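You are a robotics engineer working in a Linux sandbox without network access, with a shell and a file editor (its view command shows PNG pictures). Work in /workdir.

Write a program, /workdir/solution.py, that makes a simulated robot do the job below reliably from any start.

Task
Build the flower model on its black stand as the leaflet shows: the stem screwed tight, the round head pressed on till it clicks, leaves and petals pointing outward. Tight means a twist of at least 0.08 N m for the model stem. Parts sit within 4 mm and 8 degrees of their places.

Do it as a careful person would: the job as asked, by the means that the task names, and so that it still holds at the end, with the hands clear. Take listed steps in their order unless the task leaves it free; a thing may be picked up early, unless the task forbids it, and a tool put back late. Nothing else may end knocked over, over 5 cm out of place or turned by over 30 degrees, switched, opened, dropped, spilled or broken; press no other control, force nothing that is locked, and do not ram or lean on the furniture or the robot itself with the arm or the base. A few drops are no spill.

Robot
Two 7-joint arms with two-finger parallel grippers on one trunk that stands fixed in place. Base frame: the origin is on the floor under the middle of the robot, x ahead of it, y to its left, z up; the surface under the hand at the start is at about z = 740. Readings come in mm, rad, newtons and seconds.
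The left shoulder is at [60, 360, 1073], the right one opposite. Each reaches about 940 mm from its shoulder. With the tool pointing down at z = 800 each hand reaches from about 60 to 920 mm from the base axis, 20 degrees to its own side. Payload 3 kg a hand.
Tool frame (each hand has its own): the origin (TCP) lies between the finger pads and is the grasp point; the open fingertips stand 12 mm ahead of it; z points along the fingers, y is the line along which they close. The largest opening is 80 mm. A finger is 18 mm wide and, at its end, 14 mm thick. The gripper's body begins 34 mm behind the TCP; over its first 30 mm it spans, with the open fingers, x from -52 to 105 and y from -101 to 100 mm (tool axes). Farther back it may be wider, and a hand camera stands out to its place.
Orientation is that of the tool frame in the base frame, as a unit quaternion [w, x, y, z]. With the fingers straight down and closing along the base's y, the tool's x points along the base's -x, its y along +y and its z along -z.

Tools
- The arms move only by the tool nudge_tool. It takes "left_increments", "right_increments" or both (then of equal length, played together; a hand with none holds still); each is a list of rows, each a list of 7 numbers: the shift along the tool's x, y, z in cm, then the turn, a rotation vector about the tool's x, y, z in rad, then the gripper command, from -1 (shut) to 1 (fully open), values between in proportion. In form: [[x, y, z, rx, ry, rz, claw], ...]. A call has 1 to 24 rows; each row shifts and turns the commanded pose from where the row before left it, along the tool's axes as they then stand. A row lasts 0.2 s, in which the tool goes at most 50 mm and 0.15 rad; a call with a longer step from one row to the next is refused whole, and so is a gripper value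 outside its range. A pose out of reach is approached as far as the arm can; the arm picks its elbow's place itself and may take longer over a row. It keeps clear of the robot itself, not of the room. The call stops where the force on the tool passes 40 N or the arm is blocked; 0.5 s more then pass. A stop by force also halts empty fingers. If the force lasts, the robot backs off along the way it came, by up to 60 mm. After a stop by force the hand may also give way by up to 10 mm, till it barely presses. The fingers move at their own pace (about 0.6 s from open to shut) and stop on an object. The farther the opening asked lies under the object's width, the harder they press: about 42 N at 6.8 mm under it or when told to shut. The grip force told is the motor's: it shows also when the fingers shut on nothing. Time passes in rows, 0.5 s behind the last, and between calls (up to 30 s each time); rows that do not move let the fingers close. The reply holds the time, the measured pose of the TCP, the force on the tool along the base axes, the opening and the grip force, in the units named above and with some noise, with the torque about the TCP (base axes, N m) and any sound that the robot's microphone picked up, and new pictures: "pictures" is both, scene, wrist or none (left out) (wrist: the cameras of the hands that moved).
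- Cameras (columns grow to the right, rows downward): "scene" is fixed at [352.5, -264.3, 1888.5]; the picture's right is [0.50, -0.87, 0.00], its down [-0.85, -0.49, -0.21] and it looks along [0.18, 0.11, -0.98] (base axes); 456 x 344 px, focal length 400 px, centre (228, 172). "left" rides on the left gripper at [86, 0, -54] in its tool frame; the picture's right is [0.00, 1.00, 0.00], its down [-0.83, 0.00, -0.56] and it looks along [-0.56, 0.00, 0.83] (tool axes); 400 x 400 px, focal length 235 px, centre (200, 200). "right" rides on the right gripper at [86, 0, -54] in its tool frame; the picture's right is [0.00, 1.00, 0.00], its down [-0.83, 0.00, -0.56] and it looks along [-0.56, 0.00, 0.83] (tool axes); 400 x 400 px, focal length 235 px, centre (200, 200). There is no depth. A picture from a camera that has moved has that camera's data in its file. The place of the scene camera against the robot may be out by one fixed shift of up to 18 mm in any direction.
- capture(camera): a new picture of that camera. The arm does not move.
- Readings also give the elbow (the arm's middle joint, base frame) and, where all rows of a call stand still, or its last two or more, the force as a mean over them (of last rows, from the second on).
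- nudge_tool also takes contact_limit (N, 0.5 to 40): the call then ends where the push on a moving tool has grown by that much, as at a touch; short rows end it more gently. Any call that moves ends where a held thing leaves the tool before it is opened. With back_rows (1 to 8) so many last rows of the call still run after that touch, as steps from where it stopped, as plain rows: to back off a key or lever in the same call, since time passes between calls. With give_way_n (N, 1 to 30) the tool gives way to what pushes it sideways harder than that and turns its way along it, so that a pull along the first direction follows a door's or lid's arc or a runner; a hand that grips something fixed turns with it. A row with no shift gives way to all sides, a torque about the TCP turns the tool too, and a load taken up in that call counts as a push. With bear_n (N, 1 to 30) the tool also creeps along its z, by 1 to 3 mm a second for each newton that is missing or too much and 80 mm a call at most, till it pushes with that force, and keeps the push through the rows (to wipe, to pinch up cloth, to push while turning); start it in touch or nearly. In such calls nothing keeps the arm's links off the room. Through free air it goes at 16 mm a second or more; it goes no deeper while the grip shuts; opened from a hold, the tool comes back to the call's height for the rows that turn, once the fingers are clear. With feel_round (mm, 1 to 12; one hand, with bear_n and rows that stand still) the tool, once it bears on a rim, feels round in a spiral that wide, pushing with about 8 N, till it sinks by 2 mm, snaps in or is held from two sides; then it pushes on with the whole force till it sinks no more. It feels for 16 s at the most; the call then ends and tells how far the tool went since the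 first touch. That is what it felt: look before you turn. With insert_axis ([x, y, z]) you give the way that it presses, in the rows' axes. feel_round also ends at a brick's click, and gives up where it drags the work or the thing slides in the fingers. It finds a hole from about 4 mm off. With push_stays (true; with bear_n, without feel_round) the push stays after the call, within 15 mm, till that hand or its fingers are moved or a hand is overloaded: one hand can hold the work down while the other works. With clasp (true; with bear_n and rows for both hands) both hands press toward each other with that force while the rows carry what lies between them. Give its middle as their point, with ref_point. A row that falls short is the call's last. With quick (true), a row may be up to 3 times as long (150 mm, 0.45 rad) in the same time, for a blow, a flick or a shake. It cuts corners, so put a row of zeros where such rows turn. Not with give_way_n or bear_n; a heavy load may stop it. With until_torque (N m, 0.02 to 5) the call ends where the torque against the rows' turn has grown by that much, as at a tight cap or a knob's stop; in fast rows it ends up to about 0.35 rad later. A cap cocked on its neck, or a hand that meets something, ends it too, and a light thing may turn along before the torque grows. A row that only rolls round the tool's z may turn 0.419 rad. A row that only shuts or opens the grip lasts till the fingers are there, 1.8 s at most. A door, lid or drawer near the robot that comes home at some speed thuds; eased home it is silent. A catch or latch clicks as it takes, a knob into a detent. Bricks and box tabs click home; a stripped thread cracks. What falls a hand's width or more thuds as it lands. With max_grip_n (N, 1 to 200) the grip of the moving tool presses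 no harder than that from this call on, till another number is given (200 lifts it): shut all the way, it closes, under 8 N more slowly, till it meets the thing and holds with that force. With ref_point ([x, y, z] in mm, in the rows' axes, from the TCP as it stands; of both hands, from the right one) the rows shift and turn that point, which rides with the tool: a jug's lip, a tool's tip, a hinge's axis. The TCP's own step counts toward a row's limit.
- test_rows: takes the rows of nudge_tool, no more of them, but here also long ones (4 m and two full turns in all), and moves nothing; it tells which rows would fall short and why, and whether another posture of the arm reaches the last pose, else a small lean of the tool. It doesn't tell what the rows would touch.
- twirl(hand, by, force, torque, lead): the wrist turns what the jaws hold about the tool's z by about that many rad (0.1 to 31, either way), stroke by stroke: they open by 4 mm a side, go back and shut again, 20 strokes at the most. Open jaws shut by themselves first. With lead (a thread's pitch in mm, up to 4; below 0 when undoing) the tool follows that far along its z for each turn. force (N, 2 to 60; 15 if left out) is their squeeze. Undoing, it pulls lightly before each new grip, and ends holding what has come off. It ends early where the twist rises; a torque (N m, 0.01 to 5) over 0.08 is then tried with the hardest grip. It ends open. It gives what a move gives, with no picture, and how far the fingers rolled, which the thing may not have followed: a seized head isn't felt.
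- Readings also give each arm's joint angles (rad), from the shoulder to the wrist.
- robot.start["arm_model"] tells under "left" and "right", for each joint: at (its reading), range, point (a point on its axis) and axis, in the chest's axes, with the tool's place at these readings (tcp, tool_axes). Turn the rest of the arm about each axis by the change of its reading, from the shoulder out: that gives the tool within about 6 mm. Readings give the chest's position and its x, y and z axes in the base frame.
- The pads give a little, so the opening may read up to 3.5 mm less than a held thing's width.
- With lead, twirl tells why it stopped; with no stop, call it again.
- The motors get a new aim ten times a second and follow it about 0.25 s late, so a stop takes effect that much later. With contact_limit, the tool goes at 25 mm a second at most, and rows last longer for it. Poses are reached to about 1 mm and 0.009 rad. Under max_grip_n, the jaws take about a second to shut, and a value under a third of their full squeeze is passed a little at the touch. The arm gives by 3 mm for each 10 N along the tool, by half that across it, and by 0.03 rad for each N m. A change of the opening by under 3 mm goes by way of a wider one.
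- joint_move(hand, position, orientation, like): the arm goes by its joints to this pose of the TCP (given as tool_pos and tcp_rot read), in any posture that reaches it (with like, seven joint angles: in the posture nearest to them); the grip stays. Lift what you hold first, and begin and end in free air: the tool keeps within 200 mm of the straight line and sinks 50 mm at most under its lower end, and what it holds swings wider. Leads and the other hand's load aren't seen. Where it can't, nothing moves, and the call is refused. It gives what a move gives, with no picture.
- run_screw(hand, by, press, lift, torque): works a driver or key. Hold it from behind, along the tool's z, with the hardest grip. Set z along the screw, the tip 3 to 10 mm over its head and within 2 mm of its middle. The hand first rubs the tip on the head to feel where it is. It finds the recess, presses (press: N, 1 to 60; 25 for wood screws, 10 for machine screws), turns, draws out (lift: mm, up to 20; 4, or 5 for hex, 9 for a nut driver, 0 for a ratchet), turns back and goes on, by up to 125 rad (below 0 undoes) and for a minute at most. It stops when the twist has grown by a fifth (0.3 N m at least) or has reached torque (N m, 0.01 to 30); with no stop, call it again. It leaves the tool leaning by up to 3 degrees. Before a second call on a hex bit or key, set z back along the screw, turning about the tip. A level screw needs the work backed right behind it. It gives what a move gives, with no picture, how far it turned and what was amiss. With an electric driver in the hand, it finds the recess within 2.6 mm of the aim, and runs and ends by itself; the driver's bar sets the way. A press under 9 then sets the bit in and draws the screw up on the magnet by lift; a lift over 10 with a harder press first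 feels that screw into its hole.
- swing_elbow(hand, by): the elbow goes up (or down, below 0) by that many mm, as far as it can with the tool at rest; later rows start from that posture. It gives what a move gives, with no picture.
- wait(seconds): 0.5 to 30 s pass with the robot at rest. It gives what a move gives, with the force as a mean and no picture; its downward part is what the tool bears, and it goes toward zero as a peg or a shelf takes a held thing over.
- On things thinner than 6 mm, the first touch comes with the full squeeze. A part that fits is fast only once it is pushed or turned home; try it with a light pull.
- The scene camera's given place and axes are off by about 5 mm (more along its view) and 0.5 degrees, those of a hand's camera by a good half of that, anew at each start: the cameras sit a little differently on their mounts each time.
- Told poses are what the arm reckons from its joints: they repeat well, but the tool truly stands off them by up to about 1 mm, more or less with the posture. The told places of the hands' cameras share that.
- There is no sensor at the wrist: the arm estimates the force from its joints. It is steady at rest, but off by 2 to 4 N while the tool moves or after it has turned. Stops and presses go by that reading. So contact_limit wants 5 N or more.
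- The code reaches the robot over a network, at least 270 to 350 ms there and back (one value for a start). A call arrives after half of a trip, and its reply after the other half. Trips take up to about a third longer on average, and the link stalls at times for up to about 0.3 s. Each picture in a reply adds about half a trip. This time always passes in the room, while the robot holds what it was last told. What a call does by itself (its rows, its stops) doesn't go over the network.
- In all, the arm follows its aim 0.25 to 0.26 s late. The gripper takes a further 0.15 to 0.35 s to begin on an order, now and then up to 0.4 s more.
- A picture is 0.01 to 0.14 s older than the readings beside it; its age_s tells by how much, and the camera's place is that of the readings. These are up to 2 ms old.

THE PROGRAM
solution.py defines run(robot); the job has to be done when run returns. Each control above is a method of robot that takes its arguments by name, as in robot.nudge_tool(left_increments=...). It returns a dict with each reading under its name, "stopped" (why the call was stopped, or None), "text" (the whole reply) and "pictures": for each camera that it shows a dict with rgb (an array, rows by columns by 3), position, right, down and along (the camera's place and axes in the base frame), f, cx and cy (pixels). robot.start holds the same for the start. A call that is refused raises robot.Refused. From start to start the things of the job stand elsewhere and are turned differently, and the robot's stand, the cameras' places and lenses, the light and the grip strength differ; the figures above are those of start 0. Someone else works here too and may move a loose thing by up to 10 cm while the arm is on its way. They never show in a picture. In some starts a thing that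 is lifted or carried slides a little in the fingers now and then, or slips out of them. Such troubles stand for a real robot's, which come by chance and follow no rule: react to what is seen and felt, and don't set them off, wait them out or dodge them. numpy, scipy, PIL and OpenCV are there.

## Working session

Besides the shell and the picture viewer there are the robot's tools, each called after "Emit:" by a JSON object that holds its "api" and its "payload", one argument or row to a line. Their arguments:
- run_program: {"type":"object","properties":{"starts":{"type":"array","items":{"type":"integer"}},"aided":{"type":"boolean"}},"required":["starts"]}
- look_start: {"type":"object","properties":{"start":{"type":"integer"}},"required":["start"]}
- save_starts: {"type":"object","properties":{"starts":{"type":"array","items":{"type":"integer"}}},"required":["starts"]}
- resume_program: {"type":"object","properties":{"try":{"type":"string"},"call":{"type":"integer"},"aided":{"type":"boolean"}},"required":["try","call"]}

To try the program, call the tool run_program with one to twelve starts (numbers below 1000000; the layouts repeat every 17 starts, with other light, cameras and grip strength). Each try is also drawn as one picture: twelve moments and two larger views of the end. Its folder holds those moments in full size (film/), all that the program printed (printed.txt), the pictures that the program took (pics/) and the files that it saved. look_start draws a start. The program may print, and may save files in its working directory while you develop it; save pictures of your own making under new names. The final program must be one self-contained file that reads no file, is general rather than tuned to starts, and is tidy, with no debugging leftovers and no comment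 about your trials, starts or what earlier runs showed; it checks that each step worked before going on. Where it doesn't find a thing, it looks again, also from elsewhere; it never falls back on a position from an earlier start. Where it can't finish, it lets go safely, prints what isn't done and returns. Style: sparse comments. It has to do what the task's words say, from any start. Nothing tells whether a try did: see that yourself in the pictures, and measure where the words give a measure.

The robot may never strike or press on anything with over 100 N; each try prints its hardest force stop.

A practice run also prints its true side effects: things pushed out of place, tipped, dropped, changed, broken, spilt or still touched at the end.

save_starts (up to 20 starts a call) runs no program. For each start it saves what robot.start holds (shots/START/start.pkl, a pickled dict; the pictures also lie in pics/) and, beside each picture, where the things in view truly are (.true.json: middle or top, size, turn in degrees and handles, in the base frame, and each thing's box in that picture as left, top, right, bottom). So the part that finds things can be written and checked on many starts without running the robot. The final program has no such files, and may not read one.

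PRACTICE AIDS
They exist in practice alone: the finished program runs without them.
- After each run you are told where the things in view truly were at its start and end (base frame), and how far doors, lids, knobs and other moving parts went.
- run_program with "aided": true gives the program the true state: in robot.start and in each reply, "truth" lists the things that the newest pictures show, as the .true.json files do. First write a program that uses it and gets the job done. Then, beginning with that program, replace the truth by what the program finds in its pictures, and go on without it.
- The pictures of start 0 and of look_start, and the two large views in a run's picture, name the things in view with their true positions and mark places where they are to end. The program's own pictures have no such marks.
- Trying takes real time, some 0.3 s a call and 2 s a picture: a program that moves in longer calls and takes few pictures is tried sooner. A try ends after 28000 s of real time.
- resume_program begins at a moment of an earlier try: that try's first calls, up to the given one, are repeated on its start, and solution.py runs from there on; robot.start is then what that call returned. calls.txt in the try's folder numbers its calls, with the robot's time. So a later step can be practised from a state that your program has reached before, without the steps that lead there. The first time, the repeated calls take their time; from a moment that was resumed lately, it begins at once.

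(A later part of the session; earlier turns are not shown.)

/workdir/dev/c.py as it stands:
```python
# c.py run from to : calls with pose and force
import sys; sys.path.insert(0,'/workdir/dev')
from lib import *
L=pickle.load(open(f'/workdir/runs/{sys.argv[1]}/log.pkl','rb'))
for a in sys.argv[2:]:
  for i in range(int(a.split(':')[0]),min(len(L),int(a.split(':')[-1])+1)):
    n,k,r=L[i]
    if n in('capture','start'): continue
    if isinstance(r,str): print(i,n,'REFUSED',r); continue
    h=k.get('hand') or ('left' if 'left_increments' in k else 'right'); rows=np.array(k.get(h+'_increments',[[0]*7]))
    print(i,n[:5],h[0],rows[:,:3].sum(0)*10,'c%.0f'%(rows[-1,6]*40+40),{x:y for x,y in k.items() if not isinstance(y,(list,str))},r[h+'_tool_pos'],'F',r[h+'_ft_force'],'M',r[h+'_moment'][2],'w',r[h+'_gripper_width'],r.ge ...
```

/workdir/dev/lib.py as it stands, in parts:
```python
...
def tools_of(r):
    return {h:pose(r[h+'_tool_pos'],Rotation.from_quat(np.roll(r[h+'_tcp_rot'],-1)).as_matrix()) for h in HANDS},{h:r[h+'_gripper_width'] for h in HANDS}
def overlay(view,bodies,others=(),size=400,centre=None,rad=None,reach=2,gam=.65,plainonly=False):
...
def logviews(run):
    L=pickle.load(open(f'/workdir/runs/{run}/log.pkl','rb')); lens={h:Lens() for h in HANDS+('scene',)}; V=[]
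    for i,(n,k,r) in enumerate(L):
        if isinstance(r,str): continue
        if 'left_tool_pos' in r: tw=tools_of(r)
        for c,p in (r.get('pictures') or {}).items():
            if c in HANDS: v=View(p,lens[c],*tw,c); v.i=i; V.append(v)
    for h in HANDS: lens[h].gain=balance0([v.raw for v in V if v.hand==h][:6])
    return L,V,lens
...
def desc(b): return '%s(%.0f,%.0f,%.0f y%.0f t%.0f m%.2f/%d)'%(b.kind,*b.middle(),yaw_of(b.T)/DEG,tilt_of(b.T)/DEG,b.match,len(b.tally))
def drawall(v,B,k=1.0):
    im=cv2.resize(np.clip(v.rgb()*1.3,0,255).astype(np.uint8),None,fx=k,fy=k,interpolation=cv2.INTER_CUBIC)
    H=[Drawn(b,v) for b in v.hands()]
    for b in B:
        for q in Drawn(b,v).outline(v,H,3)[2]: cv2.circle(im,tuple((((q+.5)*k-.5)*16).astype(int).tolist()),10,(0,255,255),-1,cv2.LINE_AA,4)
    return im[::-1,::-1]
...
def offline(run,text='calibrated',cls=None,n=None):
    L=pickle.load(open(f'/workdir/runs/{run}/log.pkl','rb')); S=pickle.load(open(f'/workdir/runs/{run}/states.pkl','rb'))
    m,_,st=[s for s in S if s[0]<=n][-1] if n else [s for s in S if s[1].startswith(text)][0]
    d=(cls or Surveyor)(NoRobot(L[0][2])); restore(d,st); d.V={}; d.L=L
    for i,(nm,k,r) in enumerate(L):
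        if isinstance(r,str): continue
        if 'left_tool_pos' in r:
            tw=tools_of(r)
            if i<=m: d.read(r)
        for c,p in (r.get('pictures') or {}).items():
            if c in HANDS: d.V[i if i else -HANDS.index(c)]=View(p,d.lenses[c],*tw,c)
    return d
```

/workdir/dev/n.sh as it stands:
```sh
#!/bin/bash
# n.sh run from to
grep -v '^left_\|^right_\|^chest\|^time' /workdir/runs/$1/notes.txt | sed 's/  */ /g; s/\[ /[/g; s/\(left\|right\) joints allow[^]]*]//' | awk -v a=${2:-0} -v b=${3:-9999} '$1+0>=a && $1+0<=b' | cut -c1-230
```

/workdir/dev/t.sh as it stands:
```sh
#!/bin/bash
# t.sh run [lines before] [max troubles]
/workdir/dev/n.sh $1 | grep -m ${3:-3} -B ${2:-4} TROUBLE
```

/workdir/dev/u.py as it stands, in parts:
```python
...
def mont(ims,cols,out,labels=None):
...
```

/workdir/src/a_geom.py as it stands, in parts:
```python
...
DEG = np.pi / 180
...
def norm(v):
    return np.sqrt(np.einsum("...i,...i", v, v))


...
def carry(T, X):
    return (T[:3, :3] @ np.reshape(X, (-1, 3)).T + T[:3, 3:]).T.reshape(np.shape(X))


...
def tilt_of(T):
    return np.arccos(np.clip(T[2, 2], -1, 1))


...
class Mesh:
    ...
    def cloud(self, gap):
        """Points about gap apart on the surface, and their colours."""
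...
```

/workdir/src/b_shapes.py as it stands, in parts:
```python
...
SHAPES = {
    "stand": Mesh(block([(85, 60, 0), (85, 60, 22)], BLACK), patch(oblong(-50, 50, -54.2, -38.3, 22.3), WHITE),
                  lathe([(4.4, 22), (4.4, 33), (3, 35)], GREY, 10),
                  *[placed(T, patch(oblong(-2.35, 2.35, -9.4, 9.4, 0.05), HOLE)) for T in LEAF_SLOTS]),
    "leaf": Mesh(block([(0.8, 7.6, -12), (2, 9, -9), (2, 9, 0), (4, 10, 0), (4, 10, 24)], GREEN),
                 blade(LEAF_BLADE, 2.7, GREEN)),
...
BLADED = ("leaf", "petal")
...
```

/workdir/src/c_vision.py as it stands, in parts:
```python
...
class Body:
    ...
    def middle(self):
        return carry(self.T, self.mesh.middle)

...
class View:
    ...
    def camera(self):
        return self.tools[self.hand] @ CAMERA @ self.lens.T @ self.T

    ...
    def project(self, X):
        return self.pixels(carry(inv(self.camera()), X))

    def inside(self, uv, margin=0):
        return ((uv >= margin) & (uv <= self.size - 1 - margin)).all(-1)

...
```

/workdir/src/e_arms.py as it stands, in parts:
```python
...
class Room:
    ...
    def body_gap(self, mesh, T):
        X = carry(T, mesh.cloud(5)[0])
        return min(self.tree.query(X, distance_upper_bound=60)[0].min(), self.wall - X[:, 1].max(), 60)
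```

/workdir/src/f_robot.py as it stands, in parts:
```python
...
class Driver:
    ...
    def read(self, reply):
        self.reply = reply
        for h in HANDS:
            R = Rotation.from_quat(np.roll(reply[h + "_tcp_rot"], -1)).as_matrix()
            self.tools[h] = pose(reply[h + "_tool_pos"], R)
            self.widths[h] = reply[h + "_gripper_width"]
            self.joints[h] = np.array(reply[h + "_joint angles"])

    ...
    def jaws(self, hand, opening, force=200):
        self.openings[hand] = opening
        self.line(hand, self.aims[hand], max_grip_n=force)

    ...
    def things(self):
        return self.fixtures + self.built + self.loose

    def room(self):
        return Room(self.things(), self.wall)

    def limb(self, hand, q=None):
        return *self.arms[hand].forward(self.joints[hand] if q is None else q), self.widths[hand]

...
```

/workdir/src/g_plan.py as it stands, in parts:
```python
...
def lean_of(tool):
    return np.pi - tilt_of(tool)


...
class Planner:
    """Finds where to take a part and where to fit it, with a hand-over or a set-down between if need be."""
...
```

```bash
cd /workdir && export OMP_NUM_THREADS=1 OPENBLAS_NUM_THREADS=1; dev/t.sh 012_start78 3 1; dev/n.sh 012_start81 | grep "PLAN\|TROUBLE" | head -12; cat > tmp/q1.py <<'E'
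exec(open('/workdir/dev/lib.py').read())
ims=[];lab=[]
for run,kind in (('012_start78','stem'),('012_start81','sepal')):
    d=offline(run,cls=Builder,text='TROUBLE')
    print([desc(b) for b in d.fixtures+d.built]); print([desc(b) for b in d.loose if b.kind!='stamen'],d.wall)
    p=[b for b in d.loose if b.kind==kind][0]
    P=Planner(d,[p]); print('takes',[(s.hand,round(s.cost,1),round(lean_of(s.T)/DEG),s.grip.final) for s in P.takes])
    vs=[v for i,v in d.V.items() if i<60 and v.inside(v.project(p.middle()))]
    vs.sort(key=lambda v:norm(v.camera()[:3,3]-p.middle()))
    for v in vs[:3]: ims.append(overlay(v,[p],d.things(),400,rad=130)); lab.append(run)
mont(ims,3,'/workdir/tmp/a.png',lab)
E
python3 tmp/q1.py
```

```text
92 184s in hand 0.61 168 [-0.36 0.26 -0.92 0.18 0.68 0.33]
92 184s measure [[65, 128, 36, 42], [497, 526, 110, 110]] grip [-0.1 0.29 -1.08 0.24 0.88 0.43]
98 191s seated leaf 1.54 1.89 0.78 1.51 5.05
98 191s TROUBLE the hands find no way to fit the stem
40 99s PLAN petal [('right', 0.2, 7), ('right', 0.2, 8)] LAY
58 140s PLAN leaf [('left', 2.3, 37), ('left', 0.2, 10)] 
89 190s PLAN leaf [('left', 4.0, 29), ('left', 0.1, 0)] 
118 236s PLAN stem [('right', 0.0, 0), ('right', 0.0, 0)] 
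149 367s PLAN pod [('right', 0.0, 0), ('right', 0.0, 0)] LAY
169 400s PLAN head [('right', 0.7, 0), ('right', 0.1, 0)] LAY
190 440s TROUBLE the hands find no way to fit the sepal
228 501s TROUBLE the hands find no way to fit the sepal
263 559s TROUBLE the hands find no way to fit the sepal
300 618s TROUBLE the hands find no way to fit the sepal
337 678s TROUBLE the hands find no way to fit the sepal
372 740s TROUBLE the hands find no way to fit the sepal
['leaflet(870,-74,872 y-4 t0 m0.00/0)', 'rack(611,195,748 y2 t0 m0.00/0)', 'board(604,-391,749 y-0 t0 m0.00/0)', 'stand(642,-124,759 y-94 t0 m0.00/0)', 'leaf(647,-31,776 y87 t4 m0.00/0)', 'leaf(637,-218,777 y-94 t5 m0.00/0)']
['sepal(450,-160,747 y62 t0 m0.00/0)', 'pod(726,-420,760 y22 t0 m0.00/0)', 'stem(764,-200,750 y-164 t93 m0.00/0)', 'petal(580,349,753 y-130 t28 m0.00/0)', 'petal(435,126,743 y-55 t37 m0.00/0)', 'petal(448,-41,743 y40 t37 m0.00/0)', 'petal(595,160,780 y2 t4 m0.00/0)', 'petal(643,82,752 y82 t27 m0.00/0)', 'head(593,-561,769 y15 t11 m0.00/0)', 'stigma(381,-286,747 y-163 t86 m0.00/0)'] 539.0
takes []
['leaflet(996,-97,872 y3 t0 m0.00/0)', 'rack(697,244,748 y2 t0 m0.00/0)', 'board(709,-278,748 y176 t0 m0.00/0)', 'stand(628,-57,758 y-180 t0 m0.00/0)', 'leaf(722,-57,776 y-0 t4 m0.00/0)', 'leaf(535,-58,776 y-179 t4 m0.00/0)', 'stem(629,-57,816 y-180 t0 m0.00/0)']
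['petal(537,81,743 y-75 t37 m0.00/0)', 'petal(679,279,780 y3 t4 m0.00/0)', 'petal(737,381,752 y-145 t27 m0.00/0)', 'petal(905,213,743 y10 t38 m0.00/0)', 'stigma(754,-611,747 y-101 t86 m0.00/0)', 'sepal(821,-147,762 y89 t24 m0.00/0)', 'petal(381,26,741 y60 t38 m0.00/0)', 'pod(394,-109,759 y91 t0 m0.00/0)', 'head(410,191,767 y72 t1 m0.00/0)'] 537.0
takes []
```

View /workdir/tmp/a.png

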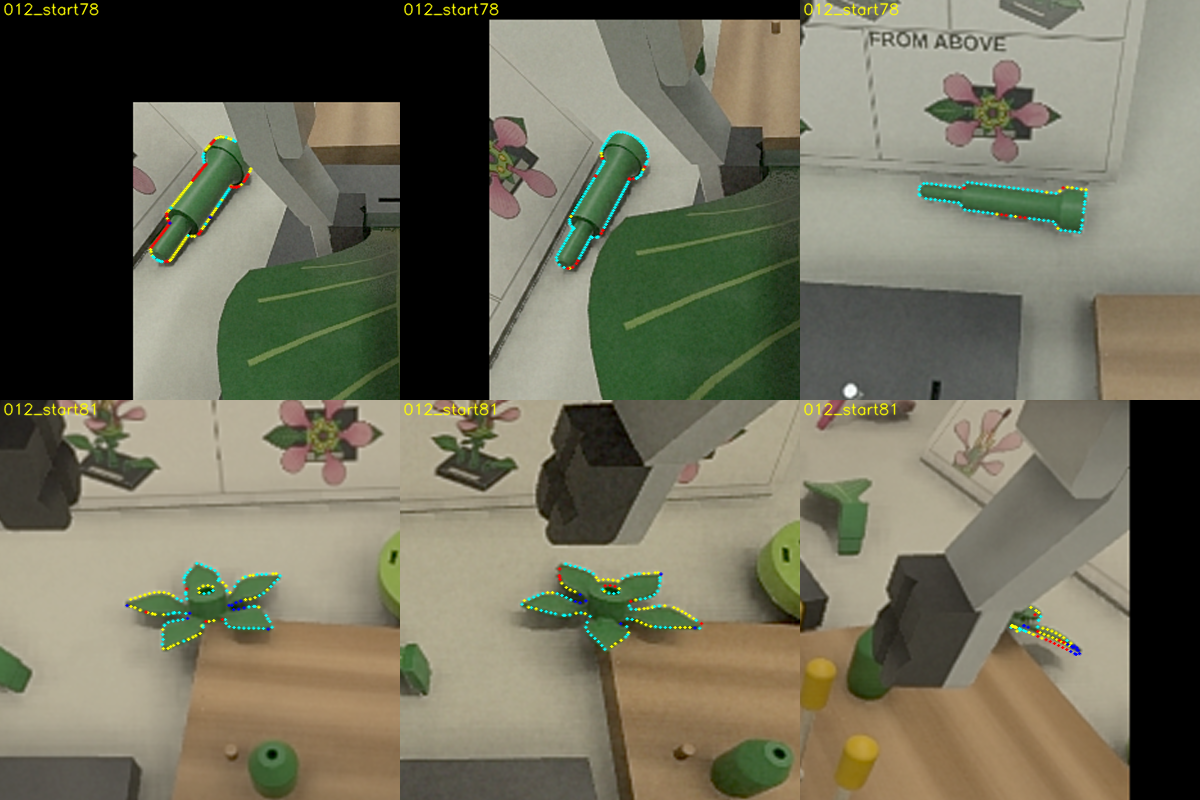

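```bash
cd /workdir && export OMP_NUM_THREADS=1 OPENBLAS_NUM_THREADS=1; cat > dev/takes.py <<'E'
exec(open('/workdir/dev/lib.py').read())
import glob
for run in sorted(sum([glob.glob('/workdir/runs/%s*'%a) for a in sys.argv[1:]],[])):
    if not os.path.exists(run+'/states.pkl'): continue
    L=pickle.load(open(run+'/log.pkl','rb')); S=pickle.load(open(run+'/states.pkl','rb'))
    for i,(n,k,r) in enumerate(L):
        if k.get('max_grip_n')==8 and not isinstance(r,str):
            h='left' if 'left_increments' in k else 'right'
            st=[s for s in S if s[0]<=i][-1]
            if not st[1].startswith('look'): continue
            T=tools_of(r)[0][h]
            kind,P=min([(b[0],np.array(b[1])) for b in st[2]['loose']],key=lambda b:norm(carry(b[1],SHAPES[b[0]].cloud(3)[0])-T[:3,3]).min())
            G=inv(P)@T
            skew=np.degrees(np.arccos(abs(G[1,1]))) if kind in BLADED else np.degrees(np.arcsin(abs(G[2,1])))
            if skew>5:
                nx=[s for s in S if s[0]>i and s[1].startswith(('in hand','TROUBLE','SLID'))][:1]
                print(run[-11:],i,kind,'tilt %.0f lean %.0f skew %.0f z %.0f'%(tilt_of(P)/DEG,lean_of(T)/DEG,skew,G[2,3]),G[:3,1],[L[j][2][h+'_gripper_width'] for j in range(i,i+6) if not isinstance(L[j][2],str) and L[j][0]!='capture'],nx and nx[0][1].replace('  ',' '))
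E
python3 dev/takes.py 007 009 010 012
```

```text
010_start52 414 petal tilt 37 lean 48 skew 11 z 29 [-0.03  0.98 -0.2 ] [13.7, 13.7, 13.1, 13.1, 13.1, 13.1] in hand 0.86 124 [-0.16 0.16 0.17 -0.29 -0.62 -0.21]
010_start53 95 leaf tilt 27 lean 29 skew 11 z 24 [ 0.    0.98 -0.2 ] [20.2, 20.2, 19.4, 19.4, 19.4] in hand 0.86 229 [ 0.17 -0.02 0.5 -1.17 0.88 0.69]
010_start56 330 petal tilt 37 lean 38 skew 11 z 28 [-0.    0.98 -0.19] [13.7, 13.7, 13.2, 13.2, 13.2] in hand 0.88 258 [-0.58 0.35 -0.59 0.07 4.66 -0.33]
010_start56 364 petal tilt 44 lean 20 skew 12 z 23 [-0.07  0.98  0.19] [13.9, 13.9, 13.4, 13.4, 13.4, 13.4] in hand 0.95 143 [-0.3  0.4 -2.02 0.07 3.01 0.05]
010_start57 74 leaf tilt 28 lean 21 skew 11 z 24 [ 0.04  0.98 -0.19] [20.4, 20.1, 19.7, 19.7, 19.7] in hand 0.88 147 [-0.25 0.05 0.76 -1.87 0.23 0.04]
010_start59 436 petal tilt 38 lean 11 skew 11 z 27 [ 0.12  0.98 -0.15] [13.8, 13.8, 13.6, 13.6, 13.6, 13.6] in hand 0.89 142 [ 0.21 0.4 -0.43 0.12 0.3 -1.16]
012_start74 117 leaf tilt 27 lean 20 skew 11 z 23 [ 0.03  0.98 -0.19] [19.9, 19.9, 19.3, 19.3, 19.3] in hand 0.95 148 [-1.28 0.16 -0.69 -0.01 4.18 0.22]
012_start79 279 petal tilt 37 lean 38 skew 12 z 28 [0.   0.98 0.2 ] [13.6, 13.6, 13.0, 13.0, 13.0, 13.0] in hand 0.77 216 [ 0.18 -0.47 0.27 -1.03 0.57 -0.97]
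012_start80 107 stigma tilt 86 lean 34 skew 29 z 11 [ 0.05 -0.88  0.48] [6.2, 6.2, 6.2, 6.2, 6.2, 6.2] in hand 1.00 119 [-0.68 -0.18 -0.28 0.04 1.4  0.27]
012_start80 320 petal tilt 37 lean 39 skew 12 z 27 [-0.    0.98  0.2 ] [13.7, 13.7, 13.3, 13.3, 13.3, 13.3] in hand 0.94 222 [-0.78 0.31 -0.44 0.17 1.  -0.14]
012_start80 404 petal tilt 38 lean 12 skew 12 z 23 [-0.13  0.98  0.15] [13.7, 13.7, 13.3, 13.3, 13.3, 13.3] in hand 0.99 165 [-0.33 0.24 -0.67 0.14 -0.02 -0.19]
012_start81 96 leaf tilt 27 lean 29 skew 11 z 24 [-0.    0.98  0.2 ] [20.2, 20.2, 19.4, 19.4, 19.4] in hand 0.76 186 [ 0.74 0.09 -0.41 0.67 0.46 -0.25]
012_start83 367 petal tilt 37 lean 27 skew 29 z 28 [0.38 0.88 0.29] [13.8, 13.8, 13.0, 13.0, 13.0, 13.0] in hand 0.77 278 [-1.81 -0.04 -0.57 0.38 -0.41 0.56]
012_start84 77 leaf tilt 49 lean 31 skew 11 z 27 [ 0.13 -0.98 -0.15] [21.6, 19.8, 19.2, 19.2, 19.2, 19.2] in hand 0.96 379 [ 0.7  0.09 1.09 -0.86 -4.54 1.17]
012_start84 294 petal tilt 36 lean 27 skew 29 z 27 [-0.38  0.88 -0.28] [16.8, 16.8, 16.2, 16.2, 13.2, 13.2] in hand 0.18 290 [ 1.1  0.5  1.21 -0.36 2.54 0.62]
012_start84 530 leaf tilt 159 lean 21 skew 29 z -13 [0.46 0.87 0.16] [19.8, 0.0, 0.0, 8.1, 8.1, 80.1] TROUBLE the left hand did not arrive: stopped in row 2 (left hand): the held thing left the tool; the commanded pose is now the measured one
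```

```bash
cd /workdir && for s in 74 77 80 83 70; do echo == $s; dev/t.sh 012_start$s 3 5 | grep -v "seated\|resurvey" | cut -c1-170; done
```

```text
== 74
53 128s in hand 0.85 458 [-0. -0. -0. 0. 0. 0.]
53 128s measure [[310, 322, 76, 134], [299, 299, 187, 232]] grip [-0.15 0. 0.35 -0.06 0.16 -0.03]
53 128s off [0.37 0.11 43.31 -0.94 16.68 -0.01] gap 18.77
53 128s TROUBLE the leaf has shifted in the fingers
--
140 284s watch 1.01 0.00
143 288s in hand 0.17 269 [1.56 0.14 1.76 -0.03 3.37 -0. ]
143 288s measure [[19, 145, 0, 118], [608, 626, 172, 213]] grip [0.06 0.05 -0.01 -0.04 0.05 0.05]
143 288s TROUBLE the leaf is not seen in the fingers
--
179 358s watch 1.01 0.00
182 362s in hand 0.17 260 [1.06 0.11 -0.04 0.01 1.46 -0.04]
182 362s measure [[20, 147, 1, 114], [611, 629, 169, 213]] grip [0.06 0.01 -0.06 -0.02 -0.01 0.01]
182 362s TROUBLE the leaf is not seen in the fingers
--
220 434s watch 1.01 0.00
223 438s in hand 0.16 259 [0.84 0.08 -0.32 -0.06 1.19 -0.08]
223 438s measure [[21, 149, 0, 114], [611, 629, 174, 213]] grip [0.06 -0. -0.03 -0.01 0.03 -0. ]
223 438s TROUBLE the leaf is not seen in the fingers
--
383 807s look 1.00 1.00 354 357 [1.81 -0.36 -0.01 0.57 0.7 0.22]
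385 810s look 0.95 0.95 345 356 [-0.46 0.19 -0.61 0.14 0.12 0. ]
391 STOP stopped (right hand): the held thing left the tool; the commanded pose is now the measured one
391 821s TROUBLE the right arm was stopped: stopped (right hand): the held thing left the tool; the commanded pose is now the measured one
== 77
344 655s PLAN petal [('left', 1.3, 22), ('left', 2.6, 15)] 
348 666s look 0.99 0.99 190 197 [0.61 0.11 1.17 0.24 -0.39 -0.11]
350 669s look 0.93 0.94 198 206 [-0.5 -0.04 0.46 0.2 0.07 -0.05]
357 683s TROUBLE the left arm finds no clear way
== 80
151 363s PLAN sepal [('right', 1.1, 0), ('right', 0.0, 0)] 
153 370s look 0.25 1.00 14 397 [1.82 -0.14 0.69 -0.56 0.34 0.16]
153 370s TROUBLE the sepal is not where it was
--
351 716s look 1.00 1.00 212 216 [-1.2 0.49 1.54 -0.57 -0.93 -0.27]
353 719s look 0.72 0.72 205 213 [-0.29 -0.04 0.2 0.18 -0.14 -0.02]
358 STOP stopped in row 5 (right hand): the held thing left the tool; the commanded pose is now the measured one
358 728s TROUBLE the right hand did not arrive: stopped in row 5 (right hand): the held thing left the tool; the commanded pose is now the measured one
== 83
128 311s PLAN sepal [('right', 1.3, 20), ('right', 0.0, 0)] 
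130 317s look 0.99 1.00 391 399 [0.68 0.24 -0.45 0.34 -0.09 0.08]
132 320s look 0.89 0.90 425 426 [-0.01 0.09 0.2 -0.1 -0.04 0.01]
136 328s TROUBLE the right hand does not hold the part as it should
== 70
150 352s twirl fingers rolled: 0.384 / strokes: 2 / stopped: the twist at the wrist rose to the torque asked for
155 STOP the twist at the wrist rose to the torque asked for
155 374s twirl fingers rolled: 0.035 / strokes: 2 / stopped: the twist at the wrist rose to the torque asked for
160 379s TROUBLE the stem does not sit right
```

```bash
cd /workdir && export OMP_NUM_THREADS=1 OPENBLAS_NUM_THREADS=1; dev/n.sh 012_start74 100 145 | grep -v seated | cut -c1-150; python3 dev/c.py 012_start74 128:142 | cut -c1-150;  python3 dev/c.py 012_start83 133:139 | cut -c1-150; dev/n.sh 012_start70 155 160; cat > tmp/q1.py <<'E'
exec(open('/workdir/dev/lib.py').read())
ims=[];lab=[]
for run,ns in (('012_start74',(141,142,143)),('012_start80',(153,)),('012_start83',(132,)),('012_start70',(159,160))):
    d=offline(run,cls=Builder,n=ns[-1])
    for n in ns:
        if n in d.V: ims.append(drawall(d.V[n],d.built+d.loose+list(d.held.values()))); lab.append(run[-2:]+' %d'%n)
mont(ims,3,'/workdir/tmp/a.png',lab)
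E
python3 tmp/q1.py
```

```text
101 211s lined [-0.01 -0.21 14. 0.24 0.02 0.03]
102 213s down [0.43 0.04 0.2 0.24 0.02 0.03]
103 215s pressed -0.06
105 215s in hand 0.93 373 [0.3 0.06 -0.48 0.3 -0.92 0.06]
105 215s measure [[310, 322, 36, 46], [275, 277, 184, 225]] grip [0.34 0.07 -0.54 0.39 -0.94 0.09]
111 222s PLAN leaf [('left', 4.4, 20), ('left', 0.1, 18)] LAY
113 230s look 0.93 1.00 175 186 [-0.19 1.28 1.85 0.75 -0.4 0.16]
115 233s look 0.75 0.98 171 217 [-0.04 -0.06 -0.07 0.04 -0.14 0.08]
122 246s in hand 0.95 148 [-1.28 0.16 -0.69 -0.01 4.18 0.22]
129 256s PLAN leaf [('right', 0.2, 18), ('right', 0.1, 10)] 
132 266s look 0.99 1.00 181 191 [1.41 -0.25 0.07 0.14 -0.17 0.02]
134 269s look 0.95 0.99 164 208 [0.58 -0.13 -1.14 -0.17 0.18 0. ]
140 284s watch 1.01 0.00
143 288s in hand 0.17 269 [1.56 0.14 1.76 -0.03 3.37 -0. ]
143 288s measure [[19, 145, 0, 118], [608, 626, 172, 213]] grip [0.06 0.05 -0.01 -0.04 0.05 0.05]
143 288s TROUBLE the leaf is not seen in the fingers
145 291s in hand 0.18 151 [0.11 0.06 0.1 -0.1 0.5 0.11]
128 nudge l [0. 0. 0.] c80 {'max_grip_n': 200} [426.4, 160.4, 828.9] F [0.4, 1.4, 0.1] M -0.03 w 79.8  
130 joint l [0 0 0] c40 {} [340.4, 319.7, 1070.1] F [0.4, 0.3, -0.4] M -0.06 w 79.8  
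131 joint r [0 0 0] c40 {} [430.6, 160.7, 826.0] F [-0.3, -1.2, 0.7] M -0.12 w 80.0  
133 nudge r [ 1.52 -0.16 40.07] c30 {'contact_limit': 14} [417.5, 160.1, 788.2] F [-1.8, -1.0, 0.9] M 0.02 w 29.6  
135 nudge r [ 0.56 -0.15 18.86] c30 {'contact_limit': 14} [411.6, 160.1, 770.2] F [-0.6, 1.3, -1.7] M 0.08 w 29.6  
136 nudge r [0. 0. 0.] c0 {'max_grip_n': 8} [411.7, 160.2, 770.5] F [-0.2, 1.6, -1.4] M 0.05 w 19.8  
137 nudge r [ 1.82  0.01 -5.72] c0 {} [411.6, 160.6, 776.7] F [-0.5, 3.4, -2.0] M 0.04 w 19.8  
138 nudge r [0. 0. 0.] c0 {'max_grip_n': 200} [411.6, 160.6, 776.5] F [-1.0, 3.5, -2.7] M 0.05 w 19.3  
139 nudge r [ 13.33   0.05 -41.93] c0 {} [411.1, 160.2, 819.9] F [-0.4, 2.9, -0.5] M 0.06 w 19.3  
140 joint r [0 0 0] c40 {} [742.1, -169.5, 842.5] F [1.1, 4.6, -1.4] M -0.12 w 19.1  
141 joint l [0 0 0] c40 {} [742.2, 67.8, 895.3] F [0.8, 2.1, 0.1] M -0.34 w 79.8  
133 nudge r [-0.01  0.08 20.2 ] c36 {'contact_limit': 14} [728.4, -325.0, 771.7] F [-1.4, 0.2, 0.5] M 0.17 w 35.9  
134 nudge r [0. 0. 0.] c0 {'max_grip_n': 8} [728.6, -325.4, 772.2] F [-1.2, -0.9, 0.6] M -0.02 w 0.0  
135 nudge r [ 1.61  1.24 -5.65] c0 {} [728.5, -325.4, 777.9] F [-2.1, -0.3, -0.3] M 0.08 w 0.0  
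136 nudge r [0. 0. 0.] c0 {'max_grip_n': 200} [728.4, -325.4, 777.6] F [-1.7, -0.1, -0.2] M 0.07 w 0.0  
137 wait r [0 0 0] c40 {'seconds': 1} [728.4, -325.4, 777.7] F [-1.7, -0.4, -0.3] M 0.1 w 0.0  
138 nudge r [0. 0. 0.] c7 {'max_grip_n': 200} [728.4, -325.4, 777.7] F [-1.2, -0.4, -0.6] M 0.13 w 8.1  
139 nudge r [  0.38  -0.11 -59.91] c7 {} [748.4, -324.8, 834.8] F [-0.2, -1.1, 0.1] M 0.07 w 8.1  
155 STOP the twist at the wrist rose to the torque asked for
155 374s twirl fingers rolled: 0.035 / strokes: 2 / stopped: the twist at the wrist rose to the torque asked for
160 379s TROUBLE the stem does not sit right
```

View /workdir/tmp/a.png

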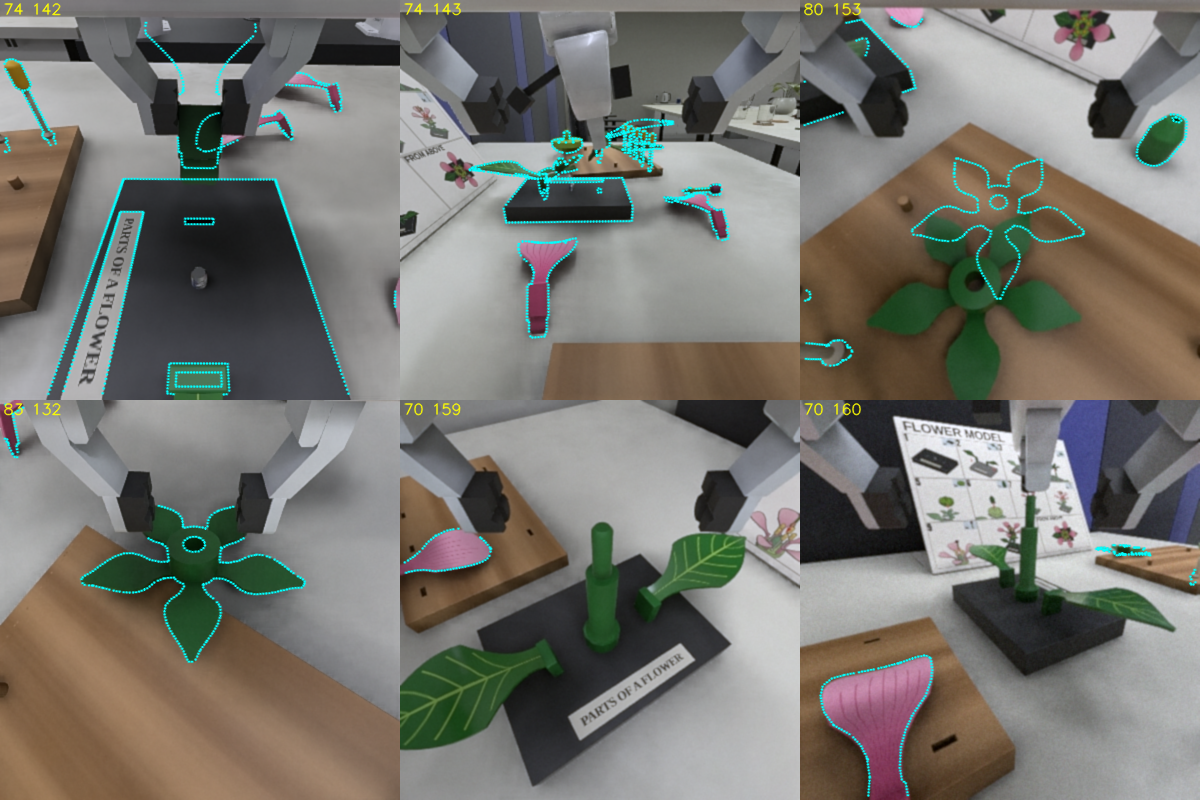

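```bash
cd /workdir && export OMP_NUM_THREADS=1 OPENBLAS_NUM_THREADS=1; cat > tmp/q1.py <<'E'
exec(open('/workdir/dev/lib.py').read())
ims=[];lab=[]
d=offline('012_start74',cls=Builder,n=143); p=d.held['right']
for n in (142,143): ims.append(overlay(d.V[n],[p],d.things(),400,rad=90)); lab.append(str(n))
d.read(d.L[139][2]); a=d.joints['right']; b=np.array(d.L[140][2]['right_joint angles']); room=d.room()
print([(round(d.limb('right',a+(b-a)*t)[0][2,3]),round(room.body_gap(p.mesh,d.limb('right',a+(b-a)*t)[0]@p.T))) for t in np.linspace(0,1,30)], d.L[140][2]['right_grip_force'],d.L[140][2]['time']-d.L[139][2]['time'])
d=offline('012_start74',cls=Builder,n=53); p=list(d.held.values())[0]
for n in (53,): ims.append(overlay(d.V[n],[p],d.things(),400,rad=90)); lab.append(str(n))
mont(ims,3,'/workdir/tmp/a.png',lab)
E
python3 tmp/q1.py; dev/n.sh 012_start74 224 300 | grep -v seated | cut -c1-150 | head -20; cat src/c_vision.py | sed -n '/^def coloured/,/^def /p;/^def spread/,/^def /p;/^def fit/,$p'
```

```text
[(820, 60), (821, 60), (822, 60), (822, 60), (823, 60), (824, 60), (824, 59), (825, 58), (826, 59), (827, 60), (827, 60), (828, 60), (829, 59), (830, 57), (830, 59), (831, 60), (832, 60), (833, 60), (833, 60), (834, 60), (835, 60), (836, 60), (837, 60), (838, 52), (839, 46), (839, 45), (840, 45), (841, 46), (842, 47), (843, 48)] 33.6 5.899999999999977
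225 441s in hand 0.19 154 [0.09 -0.05 0.12 -0.07 0.55 0.05]
260 500s resurvey [('stamen', 670.0, -497.0, 786.0, 1, 0.9), ('stigma', 563.0, -208.0, 747.0, 85, 0.93), ('sepal', 822.0, -318.0, 758.0, 21, 0.85)]
260 500s PLAN leaf [('right', 0.0, 18), ('right', 4.6, 18)] LAY
262 505s in hand 0.24 155 [0.11 -0.09 0.11 0.07 0.83 -0.07]
265 STOP stopped in row 5 (right hand): the force on the tool changed by as much as was asked; the commanded pose now lies on the row's line, as far a
269 516s PLAN leaf [('right', 0.7, 17), ('right', 0.6, 10)] 
271 523s look 0.95 0.99 260 265 [-0.33 -0.13 -0.67 0.15 0.78 -0.02]
273 527s look 0.85 0.98 318 330 [-0.12 0.01 -0.01 -0.1 0.06 -0.02]
280 543s watch 0.82 0.00
283 547s in hand 0.83 458 [0. 0.03 0.29 -0.02 -0.34 0.3 ]
283 547s measure [[340, 347, 33, 114], [124, 124, 173, 213]] grip [0. 0.03 0.24 -0.03 -0.44 0.31]
283 547s off [-0.38 -0.76 56.63 -0.06 0.35 -0.31] gap 9.24
287 552s in hand 0.88 461 [0.01 -0.03 0.31 -0.04 -0.24 0.35]
287 552s measure [[356, 358, 53, 104], [191, 191, 161, 197]] grip [0. -0.04 0.28 -0.04 -0.27 0.37]
287 552s off [-0.11 0.29 16.79 -0.05 0.24 0.13] gap 9.31
289 555s lined [-0.17 0.3 14.69 -0.06 0.12 0.24]
290 557s down [0.41 0.11 -0.21 -0.06 0.12 0.24]
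291 560s pressed -0.21
293 560s in hand 0.89 448 [0.01 -0.06 0.2 -0.05 -0.38 0.37]
293 560s measure [[356, 359, 41, 91], [233, 234, 152, 179]] grip [-0.02 -0.08 0.25 -0.04 -0.47 0.39]
def spread(move, turn, frame=np.eye(4)):
    """The six likely errors of a pose known to within move (mm) and turn (degrees) in a frame of its body."""
    A = np.kron(np.eye(2), frame[:3, :3])
    A[:3, 3:] = np.cross(frame[:3, 3], frame[:3, :3].T).T
    return A * np.r_[np.broadcast_to(move, 3), np.broadcast_to(turn, 3) * DEG]


def fit(free, views, others=(), reaches=(8, 5, 3, 2), wobble=0.5, lenses=(), joined=()):
def fit(free, views, others=(), reaches=(8, 5, 3, 2), wobble=0.5, lenses=(), joined=()):
    """Moves bodies till their contours lie on the edges in the views.

    free maps each body to the spread of its pose; the joined ones may also shift as a whole. Each view's
    pose may give by about wobble, and the mounts of the given lenses are adjusted too.
    """
    for view in views:
        view.T = np.eye(4)
    errors = dict(free)
    errors.update({view: spread(w, w / 4) for view, w in zip(views, np.broadcast_to(wobble, len(views))) if w})
    errors.update({lens: spread(3, 0.5) for lens in lenses})
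    slot = {thing: slice(6 * i, 6 * i + 6) for i, thing in enumerate(errors)}
    prior = {thing: thing.T if thing in free else np.eye(4) for thing in errors}
    own = block_diag(*errors.values())
    shared = np.vstack([spread([2, 2, 1], [0.3, 0.3, 2], inv(thing.T) @ joined[0].T) if thing in joined else np.zeros((6, 6))
                        for thing in errors])
    stiffness = np.linalg.inv(own @ own.T + shared @ shared.T)
    images = [view.rgb() for view in views]
    fixed = [[Drawn(b, view) for b in list(others) + view.hands() if b not in free] for view in views]
    for reach in reaches:
        found = []
        for view, rgb, around in zip(views, images, fixed):
            drawn = {body: Drawn(body, view) for body in free}
            for body, d in drawn.items():
                rest = around + [o for o in drawn.values() if o is not d]
                edge, t, uv, normal, colour = d.outline(view, rest, 2.0 if reach < 5 else 3.0)
                if len(edge):
                    offset, plain = find_edges(rgb, uv, normal, colour, reach)
                    X = body.mesh.V[body.mesh.E[edge, 0]] * (1 - t) + body.mesh.V[body.mesh.E[edge, 1]] * t
                    found.append((body, view, X, uv + offset[:, None] * normal, normal, plain))
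        for scale in (0.5, 0.35, 0.25):
            H = stiffness.copy()
            g = -stiffness @ np.concatenate([untwist(inv(prior[thing]) @ thing.T) for thing in errors])
            tally = {body: {} for body in free}
            for body, view, X, target, normal, plain in found:
                T = inv(view.camera()) @ body.at(view.tools)
                Xc = carry(T, X)
                miss = ((target - view.pixels(Xc)) * normal).sum(1)
                pull = np.c_[normal, -(normal * Xc[:, :2]).sum(1) / Xc[:, 2]] * view.f / Xc[:, 2:]
                J = np.zeros((len(X), len(g)))
                J[:, slot[body]] = np.c_[pull @ T[:3, :3], np.cross(X, pull @ T[:3, :3])]
                for thing in (view, view.lens):
                    if thing in slot:
                        J[:, slot[thing]] = -np.c_[pull, np.cross(Xc, pull)]
                near = view.f / Xc[:, 2]
                noise = (0.3 + 0.15 * reach) ** 2 + 5 * ROUGH ** 2 * near ** 3
                weight = plain / (1 + (miss / (scale * reach + ROUGH * near)) ** 2) ** 1.5 / noise
                swell = weight / np.sqrt(weight.sum() + 1 / (SWELL + ROUGH * near.mean()) ** 2)
                H += J.T @ (J * weight[:, None]) - np.outer(swell @ J, swell @ J)
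                g += J.T @ (weight * miss) - (swell @ J) * (swell @ miss)
                tally[body][view] = np.sum((abs(miss) < np.maximum(1, 0.7 * near)) & (plain > 0.3)), len(X)
            step = np.linalg.solve(H, g)
            for thing in errors:
                thing.T = thing.T @ twist(step[slot[thing]])
    for body in free:
        good, body.seen = np.sum([(0, 0)] + list(tally[body].values()), 0)
        body.match = good / max(body.seen, 12)
        body.tally = tally[body]
```

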